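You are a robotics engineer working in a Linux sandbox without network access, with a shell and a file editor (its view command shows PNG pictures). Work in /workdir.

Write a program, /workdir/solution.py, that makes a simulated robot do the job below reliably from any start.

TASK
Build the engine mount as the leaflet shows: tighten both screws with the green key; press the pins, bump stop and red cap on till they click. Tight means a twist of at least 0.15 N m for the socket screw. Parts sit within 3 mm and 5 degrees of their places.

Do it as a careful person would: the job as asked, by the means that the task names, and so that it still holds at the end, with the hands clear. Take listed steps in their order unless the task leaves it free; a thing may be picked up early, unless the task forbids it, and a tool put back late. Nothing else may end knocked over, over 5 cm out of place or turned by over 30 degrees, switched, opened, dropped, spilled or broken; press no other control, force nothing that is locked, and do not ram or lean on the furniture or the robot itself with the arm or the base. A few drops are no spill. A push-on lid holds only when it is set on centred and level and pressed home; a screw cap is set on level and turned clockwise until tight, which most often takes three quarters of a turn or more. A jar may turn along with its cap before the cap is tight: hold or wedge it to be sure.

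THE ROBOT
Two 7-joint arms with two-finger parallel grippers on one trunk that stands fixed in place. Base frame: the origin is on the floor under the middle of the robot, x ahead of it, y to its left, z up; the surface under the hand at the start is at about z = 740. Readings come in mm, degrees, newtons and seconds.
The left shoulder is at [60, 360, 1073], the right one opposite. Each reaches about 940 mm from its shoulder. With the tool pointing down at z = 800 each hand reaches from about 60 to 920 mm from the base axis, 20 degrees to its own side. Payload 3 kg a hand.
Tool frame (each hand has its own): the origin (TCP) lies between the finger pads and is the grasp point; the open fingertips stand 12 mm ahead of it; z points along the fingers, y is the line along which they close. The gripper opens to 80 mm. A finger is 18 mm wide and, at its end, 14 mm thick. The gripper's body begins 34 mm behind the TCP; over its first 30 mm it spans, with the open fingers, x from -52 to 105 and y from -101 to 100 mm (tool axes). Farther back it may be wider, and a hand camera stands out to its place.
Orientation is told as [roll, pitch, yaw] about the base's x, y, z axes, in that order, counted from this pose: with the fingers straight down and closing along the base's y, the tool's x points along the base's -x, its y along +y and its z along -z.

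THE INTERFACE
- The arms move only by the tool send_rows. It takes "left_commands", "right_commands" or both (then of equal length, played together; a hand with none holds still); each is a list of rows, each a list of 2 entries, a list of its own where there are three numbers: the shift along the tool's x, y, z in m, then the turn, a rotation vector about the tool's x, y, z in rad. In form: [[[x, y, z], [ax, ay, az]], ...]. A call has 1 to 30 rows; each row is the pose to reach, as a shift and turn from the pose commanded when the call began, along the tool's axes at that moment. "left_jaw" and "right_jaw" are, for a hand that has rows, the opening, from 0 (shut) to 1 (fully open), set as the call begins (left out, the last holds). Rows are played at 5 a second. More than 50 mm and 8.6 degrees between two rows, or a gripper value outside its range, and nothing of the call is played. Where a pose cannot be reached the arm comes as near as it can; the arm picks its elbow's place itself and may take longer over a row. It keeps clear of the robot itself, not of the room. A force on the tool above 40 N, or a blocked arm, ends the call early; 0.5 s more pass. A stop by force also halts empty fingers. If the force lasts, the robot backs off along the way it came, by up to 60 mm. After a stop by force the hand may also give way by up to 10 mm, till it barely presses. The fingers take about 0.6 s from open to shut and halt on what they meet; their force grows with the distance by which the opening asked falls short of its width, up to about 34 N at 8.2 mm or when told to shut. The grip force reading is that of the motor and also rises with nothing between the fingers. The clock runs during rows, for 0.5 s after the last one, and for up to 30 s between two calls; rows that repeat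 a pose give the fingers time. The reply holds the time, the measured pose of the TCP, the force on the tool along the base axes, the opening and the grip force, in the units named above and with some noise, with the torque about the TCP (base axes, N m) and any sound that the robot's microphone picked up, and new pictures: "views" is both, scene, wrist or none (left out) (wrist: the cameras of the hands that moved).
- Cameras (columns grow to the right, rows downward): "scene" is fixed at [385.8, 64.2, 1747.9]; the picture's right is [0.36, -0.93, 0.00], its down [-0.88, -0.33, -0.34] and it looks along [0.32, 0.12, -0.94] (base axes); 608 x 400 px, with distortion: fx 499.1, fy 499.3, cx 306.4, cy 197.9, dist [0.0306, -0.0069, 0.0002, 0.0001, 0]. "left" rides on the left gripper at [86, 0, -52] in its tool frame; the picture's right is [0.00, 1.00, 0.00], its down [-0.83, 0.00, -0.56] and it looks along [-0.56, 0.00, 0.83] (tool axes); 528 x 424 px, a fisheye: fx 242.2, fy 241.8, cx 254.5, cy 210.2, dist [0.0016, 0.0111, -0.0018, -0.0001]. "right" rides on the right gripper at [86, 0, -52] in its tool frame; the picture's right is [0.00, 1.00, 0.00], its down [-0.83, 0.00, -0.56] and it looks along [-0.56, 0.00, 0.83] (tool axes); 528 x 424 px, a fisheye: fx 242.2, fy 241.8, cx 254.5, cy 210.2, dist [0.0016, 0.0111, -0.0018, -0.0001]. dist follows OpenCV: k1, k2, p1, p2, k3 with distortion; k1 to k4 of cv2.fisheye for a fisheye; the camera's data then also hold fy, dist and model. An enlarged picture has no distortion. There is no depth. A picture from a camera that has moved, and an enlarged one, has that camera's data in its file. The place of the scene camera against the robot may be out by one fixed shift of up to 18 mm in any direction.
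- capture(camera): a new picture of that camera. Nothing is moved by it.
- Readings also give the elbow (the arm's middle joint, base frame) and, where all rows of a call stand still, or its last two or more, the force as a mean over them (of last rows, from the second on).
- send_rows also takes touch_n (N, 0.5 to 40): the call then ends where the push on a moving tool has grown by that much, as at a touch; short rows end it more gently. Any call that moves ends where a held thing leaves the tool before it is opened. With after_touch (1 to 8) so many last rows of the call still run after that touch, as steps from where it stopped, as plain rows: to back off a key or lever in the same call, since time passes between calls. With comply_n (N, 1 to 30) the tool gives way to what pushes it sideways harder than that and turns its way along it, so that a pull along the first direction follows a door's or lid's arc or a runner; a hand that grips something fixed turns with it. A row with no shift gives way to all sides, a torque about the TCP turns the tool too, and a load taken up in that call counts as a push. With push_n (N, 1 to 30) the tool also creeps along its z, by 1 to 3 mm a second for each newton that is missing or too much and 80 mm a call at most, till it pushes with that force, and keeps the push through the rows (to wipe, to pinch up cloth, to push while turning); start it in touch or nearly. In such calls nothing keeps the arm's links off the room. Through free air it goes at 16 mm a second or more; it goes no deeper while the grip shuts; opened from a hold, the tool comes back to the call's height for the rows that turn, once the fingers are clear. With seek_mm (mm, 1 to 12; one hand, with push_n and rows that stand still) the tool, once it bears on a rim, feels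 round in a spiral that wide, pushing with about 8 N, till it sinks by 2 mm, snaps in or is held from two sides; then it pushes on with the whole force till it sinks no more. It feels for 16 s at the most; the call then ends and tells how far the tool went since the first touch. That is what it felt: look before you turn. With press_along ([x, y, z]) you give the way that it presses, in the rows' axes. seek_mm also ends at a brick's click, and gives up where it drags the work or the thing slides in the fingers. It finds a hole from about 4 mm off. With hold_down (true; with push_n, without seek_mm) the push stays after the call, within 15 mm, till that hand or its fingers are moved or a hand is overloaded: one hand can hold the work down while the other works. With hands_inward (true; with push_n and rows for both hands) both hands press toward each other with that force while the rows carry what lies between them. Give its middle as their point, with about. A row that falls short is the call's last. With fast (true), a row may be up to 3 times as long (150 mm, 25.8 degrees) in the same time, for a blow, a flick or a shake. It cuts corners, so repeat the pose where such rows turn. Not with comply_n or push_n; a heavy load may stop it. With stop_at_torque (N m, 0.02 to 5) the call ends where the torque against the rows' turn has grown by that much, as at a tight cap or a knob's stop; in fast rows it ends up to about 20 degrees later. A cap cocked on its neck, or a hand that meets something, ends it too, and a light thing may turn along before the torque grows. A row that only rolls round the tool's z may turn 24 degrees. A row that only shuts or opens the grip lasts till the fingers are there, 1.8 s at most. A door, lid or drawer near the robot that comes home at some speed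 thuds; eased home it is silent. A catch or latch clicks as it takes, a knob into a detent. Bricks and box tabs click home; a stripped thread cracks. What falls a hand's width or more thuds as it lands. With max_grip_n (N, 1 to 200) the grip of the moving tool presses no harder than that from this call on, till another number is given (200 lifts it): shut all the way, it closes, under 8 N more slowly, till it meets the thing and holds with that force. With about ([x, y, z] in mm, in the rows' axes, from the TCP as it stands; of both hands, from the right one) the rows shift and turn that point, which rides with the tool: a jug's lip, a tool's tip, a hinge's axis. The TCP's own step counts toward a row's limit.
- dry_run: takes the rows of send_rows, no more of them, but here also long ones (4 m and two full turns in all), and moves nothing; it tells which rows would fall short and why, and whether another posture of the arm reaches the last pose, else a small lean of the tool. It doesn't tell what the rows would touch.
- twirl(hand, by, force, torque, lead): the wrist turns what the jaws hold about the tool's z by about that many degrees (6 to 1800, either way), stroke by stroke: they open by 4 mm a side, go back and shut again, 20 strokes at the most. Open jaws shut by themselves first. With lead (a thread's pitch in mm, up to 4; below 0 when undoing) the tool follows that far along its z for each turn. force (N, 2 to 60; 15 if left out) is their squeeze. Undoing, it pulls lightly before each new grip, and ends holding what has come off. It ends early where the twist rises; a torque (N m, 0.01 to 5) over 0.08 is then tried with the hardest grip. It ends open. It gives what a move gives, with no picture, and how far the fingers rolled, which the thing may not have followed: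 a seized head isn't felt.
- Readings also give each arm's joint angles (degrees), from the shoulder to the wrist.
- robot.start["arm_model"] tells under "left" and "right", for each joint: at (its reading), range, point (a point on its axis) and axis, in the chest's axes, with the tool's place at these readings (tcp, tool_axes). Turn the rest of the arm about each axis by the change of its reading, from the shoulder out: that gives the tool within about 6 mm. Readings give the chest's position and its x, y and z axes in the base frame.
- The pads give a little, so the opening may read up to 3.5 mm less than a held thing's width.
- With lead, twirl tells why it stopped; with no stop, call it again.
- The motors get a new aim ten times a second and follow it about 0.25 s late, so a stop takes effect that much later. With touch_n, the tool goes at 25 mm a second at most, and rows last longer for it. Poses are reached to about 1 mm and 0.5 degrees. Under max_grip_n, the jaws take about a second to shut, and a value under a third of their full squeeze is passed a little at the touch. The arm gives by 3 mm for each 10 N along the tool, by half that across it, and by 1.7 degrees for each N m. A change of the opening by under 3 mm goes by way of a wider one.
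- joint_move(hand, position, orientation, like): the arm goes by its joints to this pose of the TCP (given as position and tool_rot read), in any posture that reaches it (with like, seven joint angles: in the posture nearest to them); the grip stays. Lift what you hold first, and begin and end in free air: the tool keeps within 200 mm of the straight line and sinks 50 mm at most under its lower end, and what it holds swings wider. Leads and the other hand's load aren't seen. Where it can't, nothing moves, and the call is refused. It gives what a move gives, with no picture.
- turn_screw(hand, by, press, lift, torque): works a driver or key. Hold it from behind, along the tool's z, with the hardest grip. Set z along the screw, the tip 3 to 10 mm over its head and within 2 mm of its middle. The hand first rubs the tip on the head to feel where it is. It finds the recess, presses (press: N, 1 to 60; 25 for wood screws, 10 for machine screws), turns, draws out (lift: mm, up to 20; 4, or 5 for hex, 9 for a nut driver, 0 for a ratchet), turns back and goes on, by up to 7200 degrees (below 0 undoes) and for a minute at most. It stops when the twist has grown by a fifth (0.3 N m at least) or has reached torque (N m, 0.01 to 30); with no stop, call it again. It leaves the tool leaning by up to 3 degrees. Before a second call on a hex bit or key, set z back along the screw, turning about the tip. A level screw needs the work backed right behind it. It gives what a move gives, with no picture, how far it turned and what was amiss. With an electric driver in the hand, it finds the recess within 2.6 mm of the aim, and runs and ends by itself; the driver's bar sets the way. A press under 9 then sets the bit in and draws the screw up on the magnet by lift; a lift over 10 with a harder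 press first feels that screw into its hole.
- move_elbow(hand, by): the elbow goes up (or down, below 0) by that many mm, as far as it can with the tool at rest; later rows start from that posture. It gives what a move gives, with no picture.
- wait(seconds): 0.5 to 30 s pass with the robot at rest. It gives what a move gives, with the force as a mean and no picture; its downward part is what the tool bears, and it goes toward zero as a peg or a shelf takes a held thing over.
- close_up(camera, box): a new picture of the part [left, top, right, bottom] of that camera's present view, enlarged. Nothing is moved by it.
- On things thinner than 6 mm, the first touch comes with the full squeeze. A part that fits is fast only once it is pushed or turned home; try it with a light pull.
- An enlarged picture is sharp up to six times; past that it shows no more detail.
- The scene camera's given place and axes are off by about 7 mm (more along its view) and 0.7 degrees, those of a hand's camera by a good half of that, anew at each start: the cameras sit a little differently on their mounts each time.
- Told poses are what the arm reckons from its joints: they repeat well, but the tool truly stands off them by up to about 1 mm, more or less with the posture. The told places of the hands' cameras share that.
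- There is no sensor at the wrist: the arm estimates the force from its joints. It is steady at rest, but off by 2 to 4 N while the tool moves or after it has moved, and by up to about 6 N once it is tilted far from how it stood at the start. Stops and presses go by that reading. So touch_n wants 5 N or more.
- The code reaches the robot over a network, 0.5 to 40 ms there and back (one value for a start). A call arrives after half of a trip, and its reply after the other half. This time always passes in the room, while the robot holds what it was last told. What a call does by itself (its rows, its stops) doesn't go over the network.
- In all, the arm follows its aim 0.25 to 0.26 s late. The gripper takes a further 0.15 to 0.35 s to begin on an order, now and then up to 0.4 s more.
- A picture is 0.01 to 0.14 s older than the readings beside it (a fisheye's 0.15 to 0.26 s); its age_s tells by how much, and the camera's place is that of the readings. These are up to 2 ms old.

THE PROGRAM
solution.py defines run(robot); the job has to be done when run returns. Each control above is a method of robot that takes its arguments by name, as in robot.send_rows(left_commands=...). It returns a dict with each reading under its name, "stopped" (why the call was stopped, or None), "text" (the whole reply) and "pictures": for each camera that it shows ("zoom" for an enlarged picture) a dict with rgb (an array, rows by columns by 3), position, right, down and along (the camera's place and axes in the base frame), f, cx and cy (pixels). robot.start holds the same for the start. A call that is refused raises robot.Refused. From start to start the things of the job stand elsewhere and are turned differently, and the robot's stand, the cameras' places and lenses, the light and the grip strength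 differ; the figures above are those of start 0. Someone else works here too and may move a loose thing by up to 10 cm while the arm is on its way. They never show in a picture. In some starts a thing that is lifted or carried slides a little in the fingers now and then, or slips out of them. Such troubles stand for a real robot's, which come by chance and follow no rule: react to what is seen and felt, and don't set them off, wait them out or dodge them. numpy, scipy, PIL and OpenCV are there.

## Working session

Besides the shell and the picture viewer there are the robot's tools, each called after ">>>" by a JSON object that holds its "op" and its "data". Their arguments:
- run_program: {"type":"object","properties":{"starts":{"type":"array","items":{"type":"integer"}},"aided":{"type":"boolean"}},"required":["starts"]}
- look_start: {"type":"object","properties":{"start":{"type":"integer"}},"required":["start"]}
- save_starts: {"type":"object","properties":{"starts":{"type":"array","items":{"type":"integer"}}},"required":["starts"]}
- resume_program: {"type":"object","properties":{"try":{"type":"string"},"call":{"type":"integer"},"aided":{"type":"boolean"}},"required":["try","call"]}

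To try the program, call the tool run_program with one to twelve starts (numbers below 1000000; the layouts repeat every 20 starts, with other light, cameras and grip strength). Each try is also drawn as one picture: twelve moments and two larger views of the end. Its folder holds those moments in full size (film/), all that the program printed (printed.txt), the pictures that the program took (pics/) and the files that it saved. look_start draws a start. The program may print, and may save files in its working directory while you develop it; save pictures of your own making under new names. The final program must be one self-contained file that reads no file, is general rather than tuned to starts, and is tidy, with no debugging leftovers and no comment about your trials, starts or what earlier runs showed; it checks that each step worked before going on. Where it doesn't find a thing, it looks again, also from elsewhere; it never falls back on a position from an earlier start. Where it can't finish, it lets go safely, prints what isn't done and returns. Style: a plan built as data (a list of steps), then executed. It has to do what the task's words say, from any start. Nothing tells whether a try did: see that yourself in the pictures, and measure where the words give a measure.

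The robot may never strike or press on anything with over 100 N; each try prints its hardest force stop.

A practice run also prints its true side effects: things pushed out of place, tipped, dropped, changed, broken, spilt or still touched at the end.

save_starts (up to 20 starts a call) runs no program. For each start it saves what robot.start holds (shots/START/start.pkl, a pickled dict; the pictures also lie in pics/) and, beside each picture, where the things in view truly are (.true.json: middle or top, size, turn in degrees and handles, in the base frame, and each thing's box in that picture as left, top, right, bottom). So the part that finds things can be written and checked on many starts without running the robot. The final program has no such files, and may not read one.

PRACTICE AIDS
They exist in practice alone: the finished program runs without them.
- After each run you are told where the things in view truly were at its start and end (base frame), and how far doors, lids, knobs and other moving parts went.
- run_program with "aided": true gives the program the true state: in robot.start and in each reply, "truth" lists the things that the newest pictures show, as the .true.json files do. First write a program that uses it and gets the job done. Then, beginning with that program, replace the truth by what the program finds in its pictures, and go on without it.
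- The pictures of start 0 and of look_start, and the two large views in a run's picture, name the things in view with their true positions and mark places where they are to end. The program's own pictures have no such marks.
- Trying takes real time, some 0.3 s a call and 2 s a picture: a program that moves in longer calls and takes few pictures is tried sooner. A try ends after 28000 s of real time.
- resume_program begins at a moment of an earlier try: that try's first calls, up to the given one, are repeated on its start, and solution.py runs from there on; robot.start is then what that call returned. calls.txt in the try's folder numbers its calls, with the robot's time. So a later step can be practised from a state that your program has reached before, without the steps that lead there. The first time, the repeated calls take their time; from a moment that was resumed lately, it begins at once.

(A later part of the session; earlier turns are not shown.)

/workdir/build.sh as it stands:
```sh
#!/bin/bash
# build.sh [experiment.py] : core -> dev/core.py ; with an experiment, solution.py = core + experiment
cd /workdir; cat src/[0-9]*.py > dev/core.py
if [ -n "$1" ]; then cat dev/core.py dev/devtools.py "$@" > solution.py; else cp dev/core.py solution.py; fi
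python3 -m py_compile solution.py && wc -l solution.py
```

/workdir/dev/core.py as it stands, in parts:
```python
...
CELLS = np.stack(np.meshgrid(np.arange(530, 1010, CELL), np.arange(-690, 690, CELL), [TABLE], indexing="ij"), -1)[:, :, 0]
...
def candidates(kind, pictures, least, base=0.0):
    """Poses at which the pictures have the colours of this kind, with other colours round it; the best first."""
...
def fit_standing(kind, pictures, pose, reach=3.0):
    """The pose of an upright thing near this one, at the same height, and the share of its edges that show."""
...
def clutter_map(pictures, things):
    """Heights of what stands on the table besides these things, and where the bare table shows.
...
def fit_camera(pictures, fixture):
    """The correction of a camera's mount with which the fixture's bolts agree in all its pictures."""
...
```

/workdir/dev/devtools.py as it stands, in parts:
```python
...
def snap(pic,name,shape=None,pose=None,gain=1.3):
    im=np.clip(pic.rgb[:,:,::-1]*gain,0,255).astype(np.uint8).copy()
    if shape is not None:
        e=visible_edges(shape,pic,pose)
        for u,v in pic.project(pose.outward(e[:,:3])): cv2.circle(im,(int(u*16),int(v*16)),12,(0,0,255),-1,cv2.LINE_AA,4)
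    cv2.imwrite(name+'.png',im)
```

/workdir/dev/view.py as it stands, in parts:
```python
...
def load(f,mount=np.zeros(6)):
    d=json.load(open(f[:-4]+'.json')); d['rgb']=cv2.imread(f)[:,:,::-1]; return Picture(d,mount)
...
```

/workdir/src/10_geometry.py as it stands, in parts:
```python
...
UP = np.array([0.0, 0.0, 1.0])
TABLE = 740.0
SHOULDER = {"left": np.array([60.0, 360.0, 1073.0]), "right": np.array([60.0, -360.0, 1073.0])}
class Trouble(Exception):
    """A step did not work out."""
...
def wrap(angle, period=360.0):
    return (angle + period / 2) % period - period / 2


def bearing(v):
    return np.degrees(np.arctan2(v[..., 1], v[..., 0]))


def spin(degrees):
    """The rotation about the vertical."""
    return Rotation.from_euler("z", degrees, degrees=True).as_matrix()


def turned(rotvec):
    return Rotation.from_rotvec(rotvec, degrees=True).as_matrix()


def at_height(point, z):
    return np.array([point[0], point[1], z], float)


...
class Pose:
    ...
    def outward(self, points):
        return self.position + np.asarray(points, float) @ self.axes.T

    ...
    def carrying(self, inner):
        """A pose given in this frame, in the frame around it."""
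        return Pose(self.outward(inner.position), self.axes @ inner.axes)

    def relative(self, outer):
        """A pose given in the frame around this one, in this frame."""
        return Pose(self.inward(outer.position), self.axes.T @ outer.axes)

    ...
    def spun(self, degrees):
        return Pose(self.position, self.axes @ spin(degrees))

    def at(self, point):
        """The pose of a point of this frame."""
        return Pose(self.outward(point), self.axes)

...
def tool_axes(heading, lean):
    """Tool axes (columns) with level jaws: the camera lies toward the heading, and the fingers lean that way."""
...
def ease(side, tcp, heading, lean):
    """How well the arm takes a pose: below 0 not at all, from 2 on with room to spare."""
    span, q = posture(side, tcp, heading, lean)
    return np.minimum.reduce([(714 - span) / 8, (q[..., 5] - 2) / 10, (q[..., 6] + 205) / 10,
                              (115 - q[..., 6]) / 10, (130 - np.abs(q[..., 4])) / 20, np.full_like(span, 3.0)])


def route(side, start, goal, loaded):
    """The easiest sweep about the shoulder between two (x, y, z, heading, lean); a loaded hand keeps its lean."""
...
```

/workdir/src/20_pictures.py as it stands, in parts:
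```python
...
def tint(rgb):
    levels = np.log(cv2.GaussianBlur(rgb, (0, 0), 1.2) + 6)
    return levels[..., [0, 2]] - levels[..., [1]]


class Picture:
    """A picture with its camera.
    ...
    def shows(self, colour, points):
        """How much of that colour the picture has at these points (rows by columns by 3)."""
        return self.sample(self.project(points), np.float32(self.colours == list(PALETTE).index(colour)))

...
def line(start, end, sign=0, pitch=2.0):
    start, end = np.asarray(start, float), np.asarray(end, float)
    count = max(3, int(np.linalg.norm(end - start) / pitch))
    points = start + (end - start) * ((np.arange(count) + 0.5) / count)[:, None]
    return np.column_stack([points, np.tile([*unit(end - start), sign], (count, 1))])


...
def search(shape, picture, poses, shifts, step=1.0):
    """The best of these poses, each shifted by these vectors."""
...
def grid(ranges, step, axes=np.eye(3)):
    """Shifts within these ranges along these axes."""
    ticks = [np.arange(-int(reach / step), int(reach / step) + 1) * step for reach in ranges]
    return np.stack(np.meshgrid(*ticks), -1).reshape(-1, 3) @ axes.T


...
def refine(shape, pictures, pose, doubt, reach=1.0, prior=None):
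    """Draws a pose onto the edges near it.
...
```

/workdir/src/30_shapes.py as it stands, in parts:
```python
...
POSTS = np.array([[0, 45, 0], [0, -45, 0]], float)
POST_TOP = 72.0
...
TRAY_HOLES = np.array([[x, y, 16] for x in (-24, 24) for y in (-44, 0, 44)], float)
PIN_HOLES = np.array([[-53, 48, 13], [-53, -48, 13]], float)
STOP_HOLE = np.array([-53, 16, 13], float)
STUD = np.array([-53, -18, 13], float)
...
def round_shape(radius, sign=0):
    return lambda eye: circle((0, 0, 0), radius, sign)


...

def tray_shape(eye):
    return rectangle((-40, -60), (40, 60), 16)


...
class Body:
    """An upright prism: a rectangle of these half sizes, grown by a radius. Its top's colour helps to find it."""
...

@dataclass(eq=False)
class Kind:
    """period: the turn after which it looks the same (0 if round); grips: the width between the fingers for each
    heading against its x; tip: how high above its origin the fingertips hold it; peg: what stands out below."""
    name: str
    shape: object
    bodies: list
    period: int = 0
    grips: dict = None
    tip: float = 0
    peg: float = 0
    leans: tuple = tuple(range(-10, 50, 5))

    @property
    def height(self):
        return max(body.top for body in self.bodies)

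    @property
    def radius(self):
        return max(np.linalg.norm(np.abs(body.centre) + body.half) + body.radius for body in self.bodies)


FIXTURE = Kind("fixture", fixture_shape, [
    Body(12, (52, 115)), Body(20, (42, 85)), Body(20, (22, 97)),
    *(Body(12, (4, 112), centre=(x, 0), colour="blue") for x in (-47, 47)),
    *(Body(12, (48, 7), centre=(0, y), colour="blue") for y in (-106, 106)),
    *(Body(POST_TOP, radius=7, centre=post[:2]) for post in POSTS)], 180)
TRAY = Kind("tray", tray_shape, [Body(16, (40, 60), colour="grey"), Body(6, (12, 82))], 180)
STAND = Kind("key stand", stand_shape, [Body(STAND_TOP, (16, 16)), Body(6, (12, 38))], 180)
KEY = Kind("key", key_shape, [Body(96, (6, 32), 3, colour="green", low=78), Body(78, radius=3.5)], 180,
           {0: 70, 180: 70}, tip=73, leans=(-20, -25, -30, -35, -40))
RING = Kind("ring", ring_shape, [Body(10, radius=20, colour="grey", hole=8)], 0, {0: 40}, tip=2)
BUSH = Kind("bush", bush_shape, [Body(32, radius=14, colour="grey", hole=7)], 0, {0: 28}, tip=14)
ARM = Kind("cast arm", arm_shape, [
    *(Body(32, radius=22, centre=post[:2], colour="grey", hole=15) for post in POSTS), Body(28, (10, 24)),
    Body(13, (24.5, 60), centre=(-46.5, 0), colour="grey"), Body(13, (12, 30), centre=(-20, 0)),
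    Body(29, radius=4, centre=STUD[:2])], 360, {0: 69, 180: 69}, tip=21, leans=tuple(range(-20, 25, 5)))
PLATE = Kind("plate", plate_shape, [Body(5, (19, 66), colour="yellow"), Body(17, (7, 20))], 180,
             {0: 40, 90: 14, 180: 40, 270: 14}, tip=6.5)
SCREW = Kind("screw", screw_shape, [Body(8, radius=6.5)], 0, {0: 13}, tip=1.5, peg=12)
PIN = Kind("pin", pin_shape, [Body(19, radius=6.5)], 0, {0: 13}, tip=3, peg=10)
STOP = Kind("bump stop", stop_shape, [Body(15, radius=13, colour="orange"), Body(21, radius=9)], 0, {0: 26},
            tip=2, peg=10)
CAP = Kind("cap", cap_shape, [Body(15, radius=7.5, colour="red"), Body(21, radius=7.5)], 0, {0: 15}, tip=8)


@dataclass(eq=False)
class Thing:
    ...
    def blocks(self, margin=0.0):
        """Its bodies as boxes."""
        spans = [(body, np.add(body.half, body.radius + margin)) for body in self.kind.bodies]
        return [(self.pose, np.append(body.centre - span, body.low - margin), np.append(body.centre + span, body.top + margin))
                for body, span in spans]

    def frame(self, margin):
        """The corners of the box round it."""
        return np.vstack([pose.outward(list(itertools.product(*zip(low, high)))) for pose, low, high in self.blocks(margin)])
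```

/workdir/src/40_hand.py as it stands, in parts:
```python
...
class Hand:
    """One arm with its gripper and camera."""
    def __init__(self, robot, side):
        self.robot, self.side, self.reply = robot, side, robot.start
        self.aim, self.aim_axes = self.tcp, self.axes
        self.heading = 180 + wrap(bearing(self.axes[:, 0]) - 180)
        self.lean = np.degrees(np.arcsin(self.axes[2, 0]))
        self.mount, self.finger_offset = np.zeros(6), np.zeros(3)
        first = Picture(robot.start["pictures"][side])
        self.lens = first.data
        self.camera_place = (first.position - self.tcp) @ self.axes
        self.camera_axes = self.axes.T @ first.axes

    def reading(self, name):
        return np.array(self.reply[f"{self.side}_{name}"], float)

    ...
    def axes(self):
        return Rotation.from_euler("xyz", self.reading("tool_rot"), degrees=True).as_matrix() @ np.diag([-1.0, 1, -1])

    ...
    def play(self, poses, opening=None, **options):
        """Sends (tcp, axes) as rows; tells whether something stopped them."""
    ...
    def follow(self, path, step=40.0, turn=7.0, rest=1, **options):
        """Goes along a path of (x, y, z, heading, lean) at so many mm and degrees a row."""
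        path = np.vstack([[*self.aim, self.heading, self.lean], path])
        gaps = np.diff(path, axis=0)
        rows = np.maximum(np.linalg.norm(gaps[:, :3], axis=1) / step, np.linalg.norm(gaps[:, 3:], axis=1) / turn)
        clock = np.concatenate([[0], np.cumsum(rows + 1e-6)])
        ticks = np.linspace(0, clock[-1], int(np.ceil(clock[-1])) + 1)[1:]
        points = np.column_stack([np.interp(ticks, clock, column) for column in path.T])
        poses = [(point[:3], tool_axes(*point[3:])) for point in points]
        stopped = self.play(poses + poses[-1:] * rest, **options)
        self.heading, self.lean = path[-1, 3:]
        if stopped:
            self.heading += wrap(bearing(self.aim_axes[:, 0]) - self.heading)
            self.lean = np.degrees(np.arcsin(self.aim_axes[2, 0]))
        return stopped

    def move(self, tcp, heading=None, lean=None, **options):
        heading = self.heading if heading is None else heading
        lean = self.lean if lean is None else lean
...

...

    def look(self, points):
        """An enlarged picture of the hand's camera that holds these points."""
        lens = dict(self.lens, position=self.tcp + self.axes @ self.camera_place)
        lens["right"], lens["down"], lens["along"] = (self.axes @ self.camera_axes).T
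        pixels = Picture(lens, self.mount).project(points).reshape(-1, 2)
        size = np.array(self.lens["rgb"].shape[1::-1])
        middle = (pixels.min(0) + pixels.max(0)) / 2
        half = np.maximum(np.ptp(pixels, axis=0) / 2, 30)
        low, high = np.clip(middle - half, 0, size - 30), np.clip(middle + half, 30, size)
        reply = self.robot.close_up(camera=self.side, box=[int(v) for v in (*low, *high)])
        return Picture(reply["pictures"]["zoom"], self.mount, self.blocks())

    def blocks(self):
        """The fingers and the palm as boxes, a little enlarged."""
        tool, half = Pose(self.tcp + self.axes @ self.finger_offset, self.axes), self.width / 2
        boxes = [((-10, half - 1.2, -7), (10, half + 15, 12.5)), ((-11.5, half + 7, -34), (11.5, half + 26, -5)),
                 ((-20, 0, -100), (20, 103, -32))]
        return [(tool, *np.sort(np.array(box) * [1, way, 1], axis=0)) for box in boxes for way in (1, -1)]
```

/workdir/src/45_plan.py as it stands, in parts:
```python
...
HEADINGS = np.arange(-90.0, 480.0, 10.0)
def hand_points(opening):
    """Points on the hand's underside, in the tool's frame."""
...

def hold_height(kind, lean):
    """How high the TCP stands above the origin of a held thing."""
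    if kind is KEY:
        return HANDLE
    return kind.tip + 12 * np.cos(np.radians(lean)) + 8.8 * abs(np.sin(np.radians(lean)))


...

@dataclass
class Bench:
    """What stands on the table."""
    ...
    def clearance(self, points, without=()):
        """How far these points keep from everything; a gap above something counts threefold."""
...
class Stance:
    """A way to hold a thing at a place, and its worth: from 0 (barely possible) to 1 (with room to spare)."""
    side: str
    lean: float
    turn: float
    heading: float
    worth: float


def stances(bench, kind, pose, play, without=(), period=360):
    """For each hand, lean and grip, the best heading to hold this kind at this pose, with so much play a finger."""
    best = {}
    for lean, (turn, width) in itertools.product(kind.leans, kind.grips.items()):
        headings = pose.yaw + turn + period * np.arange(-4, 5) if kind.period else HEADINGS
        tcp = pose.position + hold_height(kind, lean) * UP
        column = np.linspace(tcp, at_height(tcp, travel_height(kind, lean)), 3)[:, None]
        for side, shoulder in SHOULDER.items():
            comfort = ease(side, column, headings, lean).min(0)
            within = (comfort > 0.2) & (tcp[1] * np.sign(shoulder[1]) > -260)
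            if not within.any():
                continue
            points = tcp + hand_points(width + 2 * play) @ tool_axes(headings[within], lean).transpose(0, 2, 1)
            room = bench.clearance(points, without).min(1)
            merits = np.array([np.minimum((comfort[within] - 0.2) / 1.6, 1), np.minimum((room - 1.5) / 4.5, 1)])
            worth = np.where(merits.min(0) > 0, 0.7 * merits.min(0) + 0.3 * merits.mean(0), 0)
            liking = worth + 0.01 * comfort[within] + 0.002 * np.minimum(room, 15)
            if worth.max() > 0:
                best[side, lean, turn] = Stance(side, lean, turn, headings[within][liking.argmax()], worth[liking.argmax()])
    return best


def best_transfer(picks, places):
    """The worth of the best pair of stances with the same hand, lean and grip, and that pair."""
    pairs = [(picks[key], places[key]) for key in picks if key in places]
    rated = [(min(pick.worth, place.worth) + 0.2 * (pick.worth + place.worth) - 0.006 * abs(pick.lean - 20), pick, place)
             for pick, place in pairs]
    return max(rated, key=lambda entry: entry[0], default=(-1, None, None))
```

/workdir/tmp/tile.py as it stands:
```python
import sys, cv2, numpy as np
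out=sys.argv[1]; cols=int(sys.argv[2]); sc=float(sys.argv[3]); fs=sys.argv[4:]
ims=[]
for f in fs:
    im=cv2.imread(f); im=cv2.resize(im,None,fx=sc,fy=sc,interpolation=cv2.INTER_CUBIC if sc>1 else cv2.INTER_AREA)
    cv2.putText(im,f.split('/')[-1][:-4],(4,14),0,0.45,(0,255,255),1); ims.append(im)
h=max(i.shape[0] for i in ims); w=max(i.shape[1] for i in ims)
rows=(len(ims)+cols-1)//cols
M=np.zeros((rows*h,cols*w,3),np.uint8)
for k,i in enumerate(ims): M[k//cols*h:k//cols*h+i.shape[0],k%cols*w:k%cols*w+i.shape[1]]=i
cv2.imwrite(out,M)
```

```bash
cd /workdir
python3 - <<'E'
s=open('src/30_shapes.py').read()
s=s.replace('''@dataclass(eq=False)
class Kind:
    """period: the turn after which it looks the same (0 if round); grips: the width between the fingers for each
    heading against its x; tip: how high above its origin the fingertips hold it; peg: what stands out below."""
    name: str
    shape: object
    bodies: list
    period: int = 0
    grips: dict = None
    tip: float = 0
    peg: float = 0
    leans: tuple = tuple(range(-10, 50, 5))
''','''@dataclass(frozen=True)
class Grip:
    """The width between the fingers, the fingertips' height above the thing's origin, and the heading against its x."""
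    width: float
    tip: float
    turn: float = 0
    drawback: float = 0


@dataclass(eq=False)
class Kind:
    """period is the turn after which it looks the same (0 if it is round); peg is how far it reaches below its origin."""
    name: str
    shape: object
    bodies: list
    period: int = 0
    grips: tuple = ()
    peg: float = 0
    leans: range = range(-10, 50, 5)
''')
a=s.index('KEY = Kind('); b=s.index('@dataclass(eq=False)\nclass Thing')
s=s[:a]+'''KEY = Kind("key", key_shape, [Body(96, (6, 32), 3, colour="green", low=78), Body(78, radius=3.5)], 180,
           (Grip(70, 72.5), Grip(70, 72.5, 180)), leans=range(-40, -15, 5))
RING = Kind("ring", ring_shape, [Body(10, radius=20, colour="grey", hole=8)], 0, (Grip(40, 2),))
BUSH = Kind("bush", bush_shape, [Body(32, radius=14, colour="grey", hole=7)], 0, (Grip(28, 14), Grip(28, 22, 0, 0.3)))
ARM = Kind("cast arm", arm_shape, [
    *(Body(32, radius=22, centre=post[:2], colour="grey", hole=15) for post in POSTS), Body(28, (10, 24)),
    Body(13, (24.5, 60), centre=(-46.5, 0), colour="grey"), Body(13, (12, 30), centre=(-20, 0)),
    Body(29, radius=4, centre=STUD[:2])], 360, (Grip(68, 21), Grip(68, 21, 180)), leans=range(-20, 35, 5))
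PLATE = Kind("plate", plate_shape, [Body(5, (19, 66), colour="yellow"), Body(17, (7, 20))], 180,
             (Grip(40, 7), Grip(14, 7, 90), Grip(40, 7, 180), Grip(14, 7, 270)))
SCREW = Kind("screw", screw_shape, [Body(8, radius=6.5)], 0, (Grip(13, 1.8),), 12)
PIN = Kind("pin", pin_shape, [Body(19, radius=6.5)], 0, (Grip(13, 3),), 10)
STOP = Kind("bump stop", stop_shape, [Body(15, radius=13, colour="orange"), Body(21, radius=9)], 0, (Grip(26, 2),), 10)
CAP = Kind("cap", cap_shape, [Body(15, radius=7.5, colour="red"), Body(21, radius=7.5)], 0,
           (Grip(15, 6), Grip(15, 11, 0, 0.3)))


'''+s[b:]
s=s.replace('''def tray_shape(eye):''','''def finger_shape(eye):
    """The faces of the shut fingers' pads that the hand's camera sees, in the tool's frame."""
    return np.vstack([line((8.8, -8.25, -4), (8.8, -8.25, 9), pitch=0.5), line((8.8, 8.25, -4), (8.8, 8.25, 9), pitch=0.5)])


def tray_shape(eye):''')
open('src/30_shapes.py','w').write(s)

s=open('src/45_plan.py').read()
a=s.index('def hold_height'); b=s.index('@dataclass\nclass Bench')
s=s[:a]+'''def hold_height(grip, lean):
    """How high the TCP stands above the origin of a held thing."""
    return grip.tip + 12 * np.cos(np.radians(lean)) + 8.8 * abs(np.sin(np.radians(lean)))


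def travel_height(kind, grip, lean):
    """The TCP's height at which a held thing passes over all others."""
    return TABLE + 110 + max(hold_height(grip, lean) + kind.peg, 30)


'''+s[b:]
s=s.replace("    turn: float\n    heading","    grip: Grip\n    heading")
s=s.replace('''    for lean, (turn, width) in itertools.product(kind.leans, kind.grips.items()):
        headings = pose.yaw + turn + period * np.arange(-4, 5) if kind.period else HEADINGS
        tcp = pose.position + hold_height(kind, lean) * UP
        column = np.linspace(tcp, at_height(tcp, travel_height(kind, lean)), 3)[:, None]''','''    for lean, grip in itertools.product(kind.leans, kind.grips):
        headings = pose.yaw + grip.turn + period * np.arange(-4, 5) if kind.period else HEADINGS
        tcp = pose.position + hold_height(grip, lean) * UP
        column = np.linspace(tcp, at_height(tcp, travel_height(kind, grip, lean)), 3)[:, None]''')
s=s.replace("hand_points(width + 2 * play)","hand_points(grip.width + 2 * play)")
s=s.replace("best[side, lean, turn] = Stance(side, lean, turn, headings[within][liking.argmax()], worth[liking.argmax()])","chosen = liking.argmax()\n                best[side, lean, grip] = Stance(side, lean, grip, headings[within][chosen], worth[chosen])")
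s=s.replace('''    rated = [(min(pick.worth, place.worth) + 0.2 * (pick.worth + place.worth) - 0.006 * abs(pick.lean - 20), pick, place)
             for pick, place in pairs]''','''    rated = [(min(pick.worth, place.worth) + 0.2 * (pick.worth + place.worth) - 0.006 * abs(pick.lean - 20)
              - pick.grip.drawback, pick, place) for pick, place in pairs]''')
open('src/45_plan.py','w').write(s)

s=open('src/40_hand.py').read()
s=s.replace('''        self.mount, self.finger_offset = np.zeros(6), np.zeros(3)
''','''        self.mount, self.finger_offset, self.table_tint = np.zeros(6), np.zeros(3), None
        self.load = self.held = None
''')
s=s.replace('''    @property
    def width(self):''','''    @property
    def tool(self):
        return Pose(self.tcp, self.axes)

    @property
    def stance(self):
        return np.array([*self.aim, self.heading, self.lean])

    @property
    def width(self):''')
s=s.replace("np.vstack([[*self.aim, self.heading, self.lean], path])","np.vstack([self.stance, path])")
s=s.replace('''    def look(self, points):
        """An enlarged picture of the hand's camera that holds these points."""''','''    def look(self, points, blocks=()):
        """An enlarged picture of the hand's camera that holds these points."""''')
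s=s.replace('self.mount, self.blocks())','self.mount, [*self.blocks(), *blocks], self.table_tint)')
s=s.replace("tool, half = Pose(self.tcp + self.axes @ self.finger_offset, self.axes), self.width / 2","tool, half = self.tool.at(self.finger_offset), self.width / 2")
open('src/40_hand.py','w').write(s)
E
cat > src/60_job.py <<'E'


# ---------------------------------------------------------------- the job

class Job:
    def __init__(self, robot):
        self.hands = {side: Hand(robot, side) for side in SHOULDER}
        self.bench, self.fitted = Bench([]), []
        self.fixture = self.tray = self.stand = self.key = None

    # ------------------------------------------------------------ moving about

    def park(self, hand):
        home = np.array([430, np.sign(SHOULDER[hand.side][1]) * 460, 1040, 180, 0])
        if np.linalg.norm(hand.aim - home[:3]) > 1:
            self.sweep(hand, home, TABLE + 160)

    def sweep(self, hand, goal, height, **options):
        """Goes up to a height if the hand is lower, and over to (x, y, z, heading, lean)."""
        if hand.aim[2] < height - 1 and hand.move(at_height(hand.aim, height), step=25):
            raise Trouble("the hand caught on something on its way up")
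        if hand.follow(route(hand.side, hand.stance, goal, hand.load is not None), **options):
            raise Trouble("the hand met something on its way")

    def travel(self, hand, tcp, heading, lean, height=TABLE + 140, **options):
        """Brings a hand over a place, with the other one out of its way, and down to it."""
        for other in self.hands.values():
            if other is not hand:
                self.park(other)
        self.sweep(hand, [*tcp[:2], max(tcp[2], height), heading, lean], height, **options)
        if tcp[2] < height and hand.move(tcp, step=20, touch_n=15):
            raise Trouble("the hand met something on its way down")

    def hiding(self, point, without=()):
        """The boxes of the things near a point, which may hide it."""
        return [block for thing in self.bench.things for block in thing.blocks()
                if thing not in without and np.linalg.norm((thing.pose.position - point)[:2]) < thing.kind.radius + 110]

    # ------------------------------------------------------------ looking round

    def overview(self):
        """Pictures of the whole table by each hand."""
        pictures = {}
        for side, hand in self.hands.items():
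            pictures[side] = []
            for y in np.sign(SHOULDER[side][1]) * np.array([470, 280, 90]):
                self.travel(hand, np.array([700, y, 1010]), 180, 0, opening=80, rest=2)
                pictures[side].append(hand.look([[x, y + dy, TABLE] for x in (560, 950) for dy in (-190, 190)]))
            if hand.table_tint is None:
                hand.table_tint = np.median([tint(picture.rgb) for picture in pictures[side]], axis=(0, 1, 2))
        return pictures

    def corrected(self, pictures):
        return [Picture(picture.data, self.hands[side].mount, picture.blocks, self.hands[side].table_tint)
                for side in pictures for picture in pictures[side]]

    def calibrate(self, hand, fixture):
        """Finds how the camera sits on the hand, and where the fingers truly meet."""
        offset = fixture.position - SHOULDER[hand.side]
        inward, way = bearing(offset) + 180, np.sign(SHOULDER[hand.side][1])
        pictures = []
        for turn, lean, back, aside in ((0, -15, 70, 0), (-70, 0, 90, 70), (0, 10, 150, 0), (0, 0, 70, -110),
                                        (80, 0, 70, -60), (150, 12, 70, 0)):
            reach = min(np.hypot(*offset[:2]) - back, 790 - back)
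            tcp = at_height(SHOULDER[hand.side] + spin(inward + 180) @ [reach, way * aside, 0], 935)
            self.travel(hand, tcp, inward - way * turn, lean, rest=2)
            pictures.append(hand.look(Thing(FIXTURE, fixture).frame(6)))
        hand.mount = fit_camera(pictures, fixture)
        hand.grip(0)
        picture = hand.look(hand.tool.outward(list(itertools.product((-14, 14), repeat=3))))
        picture.blocks = []
        pose = search(finger_shape, picture, [hand.tool], grid([0, 4, 0], 0.2, hand.axes), 0.3)
        pose, share = refine(finger_shape, [picture], pose, [0, 2, 0, 0, 0, 0], 0.5)
        hand.finger_offset = hand.tool.inward(pose.position) * (share > 0.5)
        note("fingers", hand.finger_offset, share, show=(picture, finger_shape, pose))
        hand.grip(80)

    def find(self, kind, pictures, count, base=0.0):
        """The likeliest things of a kind that stand free of the known ones."""
        rated = []
        for pose, likeness in candidates(kind, pictures, 0.5, base):
            if all(thing.clearance(pose.position[None])[0] > 0 for thing in self.bench.things):
                pose, share = fit_standing(kind, pictures, pose)
                rated.append((likeness * share, Thing(kind, pose)))
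        rated.sort(key=lambda entry: -entry[0])
        note("found", kind.name, *(f"{rating:.2f}{thing.pose.position[:2]}" for rating, thing in rated[:count + 1]))
        things = [thing for rating, thing in rated[:count] if rating > 0.2]
        self.bench.things += things
        return things

    def set_out(self):
        """Calibrates both hands on the fixture, and finds the workplace and all parts."""
        overview = self.overview()
        rough = candidates(FIXTURE, self.corrected(overview), 0.4)
        if not rough:
            raise Trouble("the fixture is not in sight")
        for hand in reversed(self.hands.values()):
            self.calibrate(hand, rough[0][0])
        pictures = self.corrected(overview)
        self.bench.things = []
        found = [self.find(kind, pictures, 1, base) for kind, base in ((FIXTURE, 0), (TRAY, 0), (KEY, 4))]
        if not all(found):
            raise Trouble("the fixture, the tray or the key is not in sight")
        self.fixture, self.tray, self.key = (things[0] for things in found)
        label = [sum(picture.shows("yellow", self.fixture.pose.outward([[[x, 0, 20]]])).sum() for picture in pictures)
                 for x in (-22, 22)]
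        self.fixture.pose = self.fixture.pose.spun(180 * (label[1] > label[0]))
        self.stand = Thing(STAND, fit_standing(STAND, pictures, self.key.pose.at(-4 * UP))[0])
        self.survey(pictures)

    def survey(self, pictures=None):
        """Finds the parts that are not fitted yet, and what else is on the table."""
        pictures = pictures or self.corrected(self.overview())
        self.bench.things = [self.fixture, self.tray, self.stand, self.key, *self.fitted]
        for kind, count in ((ARM, 1), (PLATE, 1), (RING, 4), (BUSH, 2), (CAP, 1)):
            count -= sum(thing.kind is kind for thing in self.fitted)
            if count:
                self.find(kind, pictures, count)
        self.survey_tray()
        self.bench.clutter, self.bench.bare = clutter_map(pictures, self.bench.things)
        note("clutter", bench=self.bench)

    def survey_tray(self):
        hand = self.hands["left" if self.tray.pose.position[1] > 0 else "right"]
        pictures = []
        for ahead in (75, 5):
            self.travel(hand, at_height(self.tray.pose.position + [ahead, 0, 0], 885), 180, 0, rest=2)
            pictures.append(hand.look(self.tray.frame(0)[:8]))
        holes = [self.tray.pose.at(hole) for hole in TRAY_HOLES]
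        for kind, count in ((STOP, 1), (SCREW, 2), (PIN, 2)):
            count -= sum(thing.kind is kind for thing in self.fitted)
            fits = sorted(((*fit_standing(kind, pictures, hole), hole) for hole in holes), key=lambda entry: -entry[1])
            note("tray", kind.name, *(f"{share:.2f}{pose.position[:2]}" for pose, share, hole in fits))
            for pose, share, hole in fits[:count]:
                if share > 0.25:
                    self.bench.things.append(Thing(kind, pose))
                    holes = [other for other in holes if other is not hole]

    # ------------------------------------------------------------ taking things

    def holding_point(self, hand, pose, stance, heading):
        """The TCP at which the fingers hold a thing that has this pose."""
        return (pose.position + hold_height(stance.grip, stance.lean) * UP
                - tool_axes(heading, stance.lean) @ hand.finger_offset)

    def pick(self, thing, stance):
        hand, kind, grip = self.hands[stance.side], thing.kind, stance.grip
        height = travel_height(kind, grip, stance.lean)
        above = self.holding_point(hand, thing.pose, stance, stance.heading) + 40 * UP
        self.travel(hand, above, stance.heading, stance.lean, height, opening=grip.width + 8)
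        picture = hand.look(thing.frame(7), self.hiding(thing.pose.position + 10 * UP, [thing, self.tray, self.stand]))
        pose, share = fit_standing(kind, [picture], thing.pose, 5)
        free = refine(kind.shape, [picture], pose, [3, 3, 3, 0, 0, 0], 0.5)[0]
        note("pick", kind.name, stance.side, stance.heading, stance.lean, pose.position, pose.position - thing.pose.position,
             share, "free z", free.position[2] - pose.position[2], show=(picture, kind.shape, pose))
        if share < 0.3:
            raise Trouble(f"the {kind.name} is no longer where it was")
        heading = stance.heading + wrap(pose.yaw - thing.pose.yaw)
        thing.pose = pose if kind.period else Pose(pose.position, spin(heading))
        tcp = self.holding_point(hand, pose, stance, heading)
        hand.move(at_height(tcp, above[2] - 10), heading)
        if hand.move(tcp, step=5, touch_n=10) and hand.tcp[2] > tcp[2] + 2.5:
            raise Trouble(f"the fingers met something beside the {kind.name}")
        hand.load, hand.held = thing, hand.tool.relative(thing.pose)
        hand.grip(0, 5)
        note("gripped", hand=hand)
        if abs(hand.width - grip.width + 1) > 4:
            hand.load = None
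            hand.grip(grip.width + 8)
            raise Trouble(f"the fingers missed the {kind.name}")
        hand.held.position[1] = hand.finger_offset[1]
        if kind.peg:
            hand.move(hand.aim + (kind.peg + 4) * UP, step=5)

    def check_load(self, hand, grip):
        """Makes sure that the thing is still in the fingers, and measures how it lies there."""
        kind = hand.load.kind
        if abs(hand.width - grip.width + 1) > 4:
            hand.load = None
            raise Trouble(f"the {kind.name} slipped out of the fingers")
        prior = hand.tool.carrying(hand.held)
        picture = hand.look(Thing(kind, prior).frame(7))
        middle, across = hand.tcp, hand.axes[:, 1]
        swings = [turned(angle * across) for angle in range(-12, 13, 4)]
        poses = [Pose(middle + swing @ (prior.position - middle), swing @ prior.axes) for swing in swings]
        pose = search(kind.shape, picture, poses, grid([4, 1.4, 4], 0.7, hand.axes), 0.9)
        doubt = np.concatenate([[2, 2, 2], 1 + 4 * np.abs(hand.held.axes[1])]) * [1, 1, 1, 1, 1, kind.period > 0]
        pose, share = refine(kind.shape, [picture], pose, doubt, 0.8, prior)
        note("in hand", pose.position - prior.position, Rotation.from_matrix(prior.axes.T @ pose.axes).as_rotvec(degrees=True),
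             share, show=(picture, kind.shape, pose))
        hand.held = hand.tool.relative(pose)

    def let_go(self, hand, grip, play=2.5):
        hand.load.pose = Pose(hand.tool.outward(hand.held.position), spin(hand.tool.carrying(hand.held).yaw))
        hand.grip(grip.width + 2 * play)
        hand.load = None

    # ------------------------------------------------------------ fitting things

    def sight(self, stance, goal, marks, above):
        """Where the goal is by the marks, given as (shape, place in the goal's frame), seen with the empty hand."""
        hand = self.hands[stance.side]
        tcp = self.holding_point(hand, goal, stance, stance.heading) + above * UP
        aside = (tool_axes(stance.heading, stance.lean) @ hand.camera_place) * [1, 1, 0]
        tries = [at_height(tcp - share * aside, max(TABLE + 140, tcp[2] + 20)) for share in (1, 0.7, 0.4, 0)]
        overhead = next(point for point in tries
                        if point is tries[-1] or ease(hand.side, point, stance.heading, stance.lean) > 0.3)
        corners = np.array(list(itertools.product((-12, 12), repeat=3)))
        views = []
        for point in (overhead, tcp):
            self.travel(hand, point, stance.heading, stance.lean, opening=80 if len(marks) > 1 else stance.grip.width + 20)
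            views.append([hand.look(goal.outward(place) + corners) for shape, place in marks])
        shifts = []
        for (shape, place), pictures in zip(marks, zip(*views)):
            mark = goal.at(place)
            pose = search(shape, pictures[0], [mark], grid([4, 4, 0], 0.4), 0.5)
            pose, share = refine(shape, pictures, pose, [3, 3, 1, 0, 0, 0], 1.2)
            note("sight", pose.position, pose.position - mark.position, share, show=(pictures[1], shape, pose))
            if share < 0.3:
                raise Trouble("the place for the part doesn't show")
            shifts.append(pose.position - mark.position)
        places = np.array([goal.outward(place) for shape, place in marks])
        turn = wrap(bearing(np.diff(places + shifts, axis=0)) - bearing(np.diff(places, axis=0))).sum()
        return Pose(goal.position + np.mean(shifts, axis=0), spin(goal.yaw + turn))

    def tcp_for(self, hand, position, heading=None):
        """The TCP at which the held thing is at this place."""
        return position - (hand.axes if heading is None else tool_axes(heading, hand.lean)) @ hand.held.position

    def bring(self, hand, stance, goal, above):
        """Carries the held thing to a little above its goal, and lines it up there."""
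        kind, grip = hand.load.kind, stance.grip
        tcp = self.tcp_for(hand, goal.position + (above + 15) * UP, stance.heading)
        self.travel(hand, tcp, stance.heading, hand.lean, travel_height(kind, grip, hand.lean))
        self.check_load(hand, grip)
        heading = hand.heading + (wrap(goal.yaw - hand.tool.carrying(hand.held).yaw, kind.period) if kind.period else 0)
        hand.move(tcp, heading)
        hand.move(self.tcp_for(hand, goal.position + above * UP), step=8, touch_n=12)

    def lower(self, hand, goal, short=0.0, force=12):
        """Lowers the held thing toward its goal; tells how far above that it ended."""
        target = self.tcp_for(hand, goal.position + short * UP)
        hand.move(target, step=2.5, touch_n=force)
        left = hand.tool.outward(hand.held.position) - goal.position
        note("lowered", left, hand=hand)
        return left[2]

    def feel_in(self, hand, force):
        hand.play([(hand.aim, hand.aim_axes)] * 3, push_n=force, seek_mm=3, press_along=(-UP @ hand.aim_axes).tolist())
        hand.aim, hand.aim_axes = hand.tcp, hand.axes
        note("felt", hand=hand, text=True)

    def choose(self, kind, goal, short):
        places = stances(self.bench, kind, goal.at(short * UP), 2.5, period=kind.period)
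        loose = [thing for thing in self.bench.things if thing.kind is kind and thing not in self.fitted]
        options = [(*best_transfer(stances(self.bench, kind, thing.pose, 4, [thing]), places), thing) for thing in loose]
        worth, pick, place, thing = max(options, key=lambda option: option[0])
        note("choose", kind.name, worth, pick, place)
        return thing, pick, place

    def fit(self, kind, seat, marks, depth, short=0.0, press=0.0):
        """Fits a part: it is lined up by the marks, goes in by depth, and is let go so far short of its seat."""
        goal = self.fixture.pose.at(seat)
        thing, pick, place = self.choose(kind, goal, short)
        hand = self.hands[pick.side]
        goal = self.sight(place, goal, marks, depth + 10)
        self.pick(thing, pick)
        self.bring(hand, place, goal, depth + 3)
        if self.lower(hand, goal, short - 1) > short + 2:
            self.feel_in(hand, 15)
            self.lower(hand, goal, short - 1)
        if press:
            self.lower(hand, goal, -6, press)
        self.let_go(hand, pick.grip)
        thing.pose = goal
        self.fitted.append(thing)
        hand.move(hand.aim + 45 * UP, step=15)
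        picture = hand.look(thing.frame(8))
        pose, share = fit_standing(kind, [picture], goal, 4)
        note("placed", pose.position - goal.position, share, show=(picture, kind.shape, pose))


def on_post(kind, post, height, short=0.0):
    rise = POST_TOP - height
    return (f"a {kind.name} on a post", Job.fit, (kind, post + height * UP, [(post_shape, rise * UP)], rise, short))


def on_posts(kind, height, depth, short=0.0):
    marks = [(post_shape, post + (POST_TOP - height) * UP) for post in POSTS]
    return (f"the {kind.name}", Job.fit, (kind, height * UP, marks, depth, short))


def in_deck(kind, hole):
    return (f"a {kind.name} in the deck", Job.fit, (kind, hole + 30 * UP, [(round_shape(5.1), 0 * UP)], kind.peg, 0, 30))


PLAN = [
    ("finding the parts", Job.set_out, ()),
    *(on_post(RING, post, 20, short=6) for post in POSTS),
    *(on_post(BUSH, post, 30) for post in POSTS),
    on_posts(ARM, 30, 42, short=23.5),
    *(on_post(RING, post, 62) for post in POSTS),
    on_posts(PLATE, POST_TOP, 0),
    *(("a screw in a post", Job.fit, (SCREW, post + 77 * UP, [(round_shape(5.0), 0 * UP)], 12)) for post in POSTS),
    *(in_deck(PIN, hole) for hole in PIN_HOLES),
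    in_deck(STOP, STOP_HOLE),
    ("the cap on the stud", Job.fit, (CAP, STUD + 30 * UP, [(stud_shape, 16 * UP)], 16, 0, 30)),
]
E
cat >> dev/devtools.py <<'E'
import os, sys, io, traceback
LOG=[]; SHOWN=[0]; NCALL=[0]
def fmt(a):
    if isinstance(a,(float,np.floating)): return f'{a:.2f}'
    if isinstance(a,Stance): return f'<{a.side[0]} c{a.heading:.0f} t{a.lean} w{a.grip.width} tip{a.grip.tip} {a.worth:.2f}>'
    return str(a)
def note(*a,show=None,hand=None,text=False,bench=None):
    s=' '.join(fmt(x) for x in a)
    if show is not None:
        SHOWN[0]+=1; n=f'v{SHOWN[0]:03d}_{a[0].replace(" ","_")}'; snap(show[0],n,*show[1:]); s+=f' #{SHOWN[0]}'
    if hand is not None:
        L=hand.reply; extra={k:v for k,v in L.items() if k not in('text','pictures','time_s','truth','chest position','chest axes','stopped') and not k.startswith(('left_','right_')) and v and 'allow' not in k}
        s+=f" | p={hand.tcp} F={hand.force} M={hand.reading('moment')} w={hand.width} q={np.round(hand.reading('joint angles')).astype(int)} "+' '.join(f'{k[:30]}: {str(v)[:(400 if text else 40)]}' for k,v in extra.items())
    if bench is not None:
        im=np.dstack([np.clip(bench.clutter*2,0,255),bench.bare*90,np.max([t.clearance(CELLS)<=0 for t in bench.things],axis=0)*255]).astype(np.uint8)
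        SHOWN[0]+=1; cv2.imwrite(f'v{SHOWN[0]:03d}_map.png',im[::-1,::-1])
    open('log.txt','a').write(f'[{NCALL[0]}] '+s+'\n')
class Counted:
    def __init__(s,r): s.r=r; s.start=r.start; s.Refused=r.Refused
    def __getattr__(s,n):
        f=getattr(s.r,n)
        def g(**k):
            NCALL[0]+=1; r=f(**k)
            for key in r:
                if ('sound' in key or 'hear' in key) and r[key]: note('SOUND',key,r[key])
            return r
        return g
KINDS={k.name:k for k in (FIXTURE,TRAY,STAND,KEY,RING,BUSH,ARM,PLATE,SCREW,PIN,STOP,CAP)}
def save(job,name):
    class P(pickle.Pickler):
        def persistent_id(s,o):
            if isinstance(o,Kind): return o.name
            if isinstance(o,Counted): return 'robot'
        def reducer_override(s,o):
            if type(o).__name__ in ('Job','Hand','Thing','Pose','Bench','Grip','Stance'): return (type('X',(),{}),()) if False else (list,([type(o).__name__,dict(o.__dict__)],))
            return NotImplemented
    def plain(o,memo):
        if isinstance(o,Kind): return ('@kind',o.name)
        if isinstance(o,Counted): return ('@robot',)
        if type(o).__name__ in ('Job','Hand','Thing','Pose','Bench','Grip','Stance'):
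            if id(o) not in memo:
                memo[id(o)]=m=['@obj',type(o).__name__,None]; m[2]={k:plain(v,memo) for k,v in o.__dict__.items()}
            return memo[id(o)]
        if isinstance(o,dict): return {k:plain(v,memo) for k,v in o.items() if k!='pictures'}
        if isinstance(o,list): return [plain(v,memo) for v in o]
        return o
    pickle.dump((plain(job,{}),NCALL[0]),open(name,'wb'))
def restore(name,robot):
    memo={}
    def real(o):
        if isinstance(o,tuple) and len(o) and isinstance(o[0],str) and o[0]=='@kind': return KINDS[o[1]]
        if isinstance(o,tuple) and len(o) and isinstance(o[0],str) and o[0]=='@robot': return robot
        if isinstance(o,list) and len(o) and isinstance(o[0],str) and o[0]=='@obj':
            if id(o) not in memo:
                memo[id(o)]=x=object.__new__(globals()[o[1]]); x.__dict__.update({k:real(v) for k,v in o[2].items()})
            return memo[id(o)]
        if isinstance(o,dict): return {k:real(v) for k,v in o.items()}
        if isinstance(o,list): return [real(v) for v in o]
        return o
    j,NCALL[0]=pickle.load(open(name,'rb')); return real(j)
def steps(job,first=0,last=99):
    for i,(name,action,args) in list(enumerate(PLAN))[first:last]:
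        if i: save(job,f'state{i}.pkl')
        note('== STEP',i,name)
        for attempt in range(2):
            try: action(job,*args); break
            except Trouble as e:
                note('TROUBLE',e)
                if any(h.load for h in job.hands.values()) or attempt: return
                job.survey()
    save(job,f'state{i+1}.pkl'); note('== END')
E
python3 - <<'E'
s=open('/workdir/dev/devtools.py').read()
a=s.index('    class P(pickle.Pickler):'); b=s.index('    def plain(o,memo):')
open('/workdir/dev/devtools.py','w').write(s[:a]+s[b:])
E
cat > dev/e6.py <<'E'
def run(robot):
    steps(Job(Counted(robot)))
E
./build.sh dev/e6.py
```

```text
1248 solution.py
```

>>> {"op": "run_program", "data": {"starts": [2]}}

```text
start 2: the program ran to its end; ended at 375 s after 195 calls; force stops 0; side effects: em arm is still touched; picture: runs/012_start2/film.png
truly, at the start (base frame, mm): rubber ring middle [733.0, -119.0, 745.0], turned -80.0 degrees; rubber ring middle [729.0, 18.0, 745.0], turned 64.0 degrees; rubber ring middle [635.0, 195.0, 745.0], turned 79.0 degrees; rubber ring middle [662.0, 120.0, 745.0], turned -23.0 degrees; mount bush middle [767.0, 94.0, 756.0], turned -23.0 degrees; mount bush middle [821.0, 84.0, 756.0], turned -60.0 degrees; cast mount arm middle [624.0, -91.0, 756.0], turned 177.0 degrees; ribbed top plate middle [684.0, -268.0, 748.0], turned -176.0 degrees; socket screw middle [714.0, -341.0, 754.0], turned -90.0 degrees; socket screw middle [714.0, -385.0, 754.0], turned -90.0 degrees; locating pin middle [714.0, -429.0, 761.0], turned -90.0 degrees; locating pin middle [762.0, -385.0, 761.0], turned -90.0 degrees; orange bump stop middle [762.0, -341.0, 761.0], turned -90.0 degrees; red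 thread cap middle [809.0, -550.0, 750.0], turned -139.0 degrees; green plug middle [770.0, 283.0, 763.0], turned 90.0 degrees; green plug middle [770.0, 337.0, 763.0], turned 90.0 degrees
truly, at the end (base frame, mm): rubber ring middle [733.0, -119.0, 745.0], turned -80.0 degrees; rubber ring middle [818.0, -205.0, 765.0], turned -116.0 degrees; rubber ring middle [818.0, -115.0, 765.0], turned 38.0 degrees; rubber ring middle [662.0, 120.0, 745.0], turned -23.0 degrees; mount bush middle [819.0, -115.0, 786.0], turned -84.0 degrees; mount bush middle [819.0, -205.0, 786.0], turned 0.0 degrees; cast mount arm middle [625.0, -91.0, 756.0], turned 177.0 degrees; ribbed top plate middle [684.0, -268.0, 748.0], turned -176.0 degrees; socket screw middle [714.0, -341.0, 754.0], turned -90.0 degrees; socket screw middle [714.0, -385.0, 754.0], turned -90.0 degrees; locating pin middle [714.0, -429.0, 761.0], turned -90.0 degrees; locating pin middle [762.0, -385.0, 761.0], turned -90.0 degrees; orange bump stop middle [762.0, -341.0, 761.0], turned -90.0 degrees; red thread cap middle [809.0, -550.0, 750.0], turned -139.0 degrees; mount foot middle [818.0, -159.0, 782.0], turned -90.0 degrees; green t-handle key middle [858.0, -380.0, 792.0], turned -90.0 degrees
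```

```bash
cd /workdir/runs/012_start2; cut -c1-260 log.txt; python3 ../../tmp/tile.py /workdir/tmp/a.png 6 0.5 $(ls v*.png | grep -v map | tail -24)
```

```text
[0] == STEP 0 finding the parts
[26] camera 24 [-1.78 -0.99  0.65  0.07 -0.02 -0.15  1.11 -0.89 -0.01] 0.23
[28] fingers [-0.    0.57 -0.  ] 0.50 #1
[42] camera 23 [ 1.73  0.92 -4.59 -0.15 -0.13 -0.08  0.33 -0.56  0.09] 0.14
[44] fingers [-0.   -0.26  0.  ] 0.50 #2
[45] found fixture 0.83[ 819.26 -160.23]
[45] found tray 0.79[ 738.96 -385.29] 0.50[680.13 326.16]
[45] found key 0.32[ 858.73 -380.57]
[45] found cast arm 0.70[ 623.59 -116.35] 0.12[650.16 319.88]
[45] found plate 0.80[ 685.11 -268.44]
[45] found ring 0.82[635.89 194.38] 0.79[729.26  17.62] 0.70[ 733.45 -119.93] 0.67[662.39 119.93] 0.07[529.76 628.43]
[45] found bush 0.36[766.98  93.28] 0.26[821.37  83.87] 0.11[751.08 690.77]
[45] found cap 0.82[ 809.64 -550.78] 0.25[ 986.67 -111.51]
[50] tray bump stop 0.57[ 763.92 -340.89] 0.10[ 713.85 -429.1 ] 0.09[ 763.98 -383.3 ] 0.08[ 714.04 -341.61] 0.08[ 713.95 -381.72] 0.07[ 764.3  -429.52]
[50] tray screw 0.46[ 715.57 -385.19] 0.42[ 715.63 -340.97] 0.20[ 765.65 -385.11] 0.08[ 715.55 -428.17] 0.01[ 765.71 -432.34]
[50] tray pin 0.45[ 763.91 -385.26] 0.37[ 715.58 -429.47] 0.03[ 764.73 -430.21]
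[50] clutter
[50] == STEP 1 a ring on a post
[50] choose ring 1.40 <r c360 t20 w40 tip2 1.00> <r c320 t20 w40 tip2 1.00>
[55] sight [ 819.16 -115.51  811.66] [-0.03 -0.28 -0.34] 0.94 #4
[59] pick ring right 360.00 20 [637.53 194.07 740.  ] [ 1.64 -0.31 -0.  ] 0.76 free z -0.96 #5
[62] gripped | p=[638.2 194.  756.1] F=[ 0.6 -0.9 -0.3] M=[0.19 0.03 0.27] w=38.5 q=[  29   71   28   61  -57   47 -106] 
[66] in hand [-0.34  1.2  -0.44] [-0.01 -1.49 -0.  ] 0.70 #6
[69] lowered [ 0.1 -0.  40.4] | p=[ 820.4 -116.6  817. ] F=[ 0.4  1.2 -0.8] M=[-0.09 -0.08  0.05] w=38.2 q=[  7  64  23  62 -48  54 -96] stopped in row 10 (right hand): the force on the tool changed by as much
[70] felt | p=[ 819.3 -116.9  778.8] F=[-0.8 -1.2  2.6] M=[ 0.08 -0.03  0.08] w=38.2 q=[  7  67  21  62 -50  49 -94] the right tool went since the : [-1.3, -0.3, -0.1] stopped in row 3 (right hand): it sank and bears again, or is held from two sides; the comma
[71] lowered [-0.46 -0.    4.5 ] | p=[ 819.8 -116.6  781.1] F=[ 0.9  0.  -1.1] M=[ 0.03 -0.07  0.01] w=38.2 q=[  8  67  22  60 -49  52 -95] 
[74] placed [ 0.05 -0.47 -0.  ] 0.61 #7
[74] == STEP 2 a ring on a post
[74] choose ring 1.40 <r c110 t20 w40 tip2 1.00> <r c290 t20 w40 tip2 1.00>
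[80] sight [ 818.75 -205.52  811.92] [-0.58 -0.29 -0.08] 0.86 #8
[85] pick ring right 110.00 20 [729.9   17.79 740.  ] [ 0.64  0.16 -0.  ] 0.56 free z -1.67 #9
[88] gripped | p=[729.8  18.  755.8] F=[-1.2 -2.  -0.3] M=[ 0.21  0.03 -0.11] w=38.2 q=[20 66 10 63 14 51 85] 
[93] in hand [ 1.29 -0.49 -0.3 ] [-0.5  -1.35 -0.  ] 0.62 #10
[96] lowered [0.77 0.18 4.78] | p=[ 818.8 -204.9  781.1] F=[0.  0.1 0.3] M=[0.14 0.06 0.19] w=38.2 q=[  6  66  16  60 -41  60 -75] 
[99] placed [ 0.57 -0.03 -0.  ] 0.68 #11
[99] == STEP 3 a bush on a post
[99] choose bush 1.37 <r c380 t25 w28 tip14 1.00> <r c320 t25 w28 tip14 1.00>
[105] sight [ 819.5  -115.83  813.01] [ 0.32 -0.6   1.01] 0.91 #12
[109] pick bush right 380.00 25 [768.6   93.14 740.  ] [ 1.63 -0.14 -0.  ] 0.73 free z -0.30 #13
[112] gripped | p=[769.2  93.4 768.8] F=[ 1.3 -0.6  0.5] M=[-0.03  0.19  0.09] w=27.4 q=[  16   77   31   54  -55   36 -142] 
[116] in hand [0.42 0.6  0.1 ] [-0.01 -0.4   0.  ] 0.76 #14
[119] lowered [ 0.36 -0.06 -0.91] | p=[ 820.2 -116.5  798.7] F=[ 1.9 -0.3 -1.1] M=[0.03 0.01 0.2 ] w=27.4 q=[ 10  64  18  64 -51  50 -91] 
[122] placed [ 0.59 -0.57 -0.  ] 0.73 #15
[122] == STEP 4 a bush on a post
[122] choose bush 0.43 <r c390 t40 w28 tip14 0.30> <r c90 t40 w28 tip14 1.00>
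[129] sight [ 819.68 -204.59  813.19] [0.34 0.64 1.19] 0.93 #16
[134] pick bush right 390.00 40 [823.28  83.86 740.  ] [ 1.91 -0.01 -0.  ] 0.92 free z -0.54 #17
[137] gripped | p=[823.5  84.1 768.4] F=[ 1.4 -0.5 -0.2] M=[0.13 0.1  0.1 ] w=28.1 q=[  17   88   31   38  -52   21 -160] 
[142] in hand [ 0.96 -0.82  0.31] [-0.02 -0.44  0.  ] 0.95 #18
[145] lowered [ 0.62  0.02 -0.88] | p=[ 818.8 -203.4  798.4] F=[ 0.9 -1.1 -1.1] M=[ 0.06 -0.01  0.12] w=28.1 q=[ 1 64  6 62 42 59 69] 
[148] placed [-0.06  0.24 -0.  ] 0.64 #19
[148] == STEP 5 the cast arm
[148] choose cast arm 1.40 <r c267 t20 w68 tip21 1.00> <r c360 t20 w68 tip21 1.00>
[157] sight [ 819.63 -114.55  811.8 ] [ 0.44  0.68 -0.2 ] 0.71 #20
[157] sight [ 819.56 -204.71  812.09] [0.23 0.52 0.09] 0.72 #21
[161] pick cast arm right 266.74 20 [ 623.44 -116.49  740.  ] [-0.15 -0.14 -0.  ] 0.73 free z -0.15 #22
[163] TROUBLE the fingers met something beside the cast arm
[178] found cast arm 0.64[ 624.45 -116.6 ] 0.12[650.18 320.95]
[178] found plate 0.83[ 685.45 -268.56]
[178] found ring 0.63[662.47 120.43] 0.61[ 734.02 -120.22] 0.07[529.79 620.29]
[178] found cap 0.81[ 809.72 -550.58]
[182] tray bump stop 0.87[ 762.34 -340.94] 0.10[ 713.11 -428.43] 0.09[ 713.24 -341.56] 0.09[ 762.59 -428.45] 0.08[ 713.21 -381.67] 0.08[ 762.31 -383.13]
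[182] tray screw 0.78[ 714.48 -341.08] 0.66[ 714.6  -384.93] 0.17[ 763.6  -384.89] 0.09[ 714.31 -427.57] 0.01[ 766.2 -428.8]
[182] tray pin 0.58[ 762.38 -384.82] 0.51[ 714.58 -428.72] 0.03[ 765.27 -428.14]
[182] clutter
[182] choose cast arm 1.40 <r c267 t20 w68 tip21 1.00> <r c360 t20 w68 tip21 1.00>
[189] sight [ 819.74 -115.31  812.69] [ 0.55 -0.08  0.69] 0.83 #24
[189] sight [ 819.64 -205.25  812.26] [ 0.3  -0.02  0.26] 0.92 #25
[193] pick cast arm right 266.84 20 [ 623.7  -116.59  740.  ] [-0.75  0.01 -0.  ] 0.70 free z -0.54 #26
[195] TROUBLE the fingers met something beside the cast arm
```

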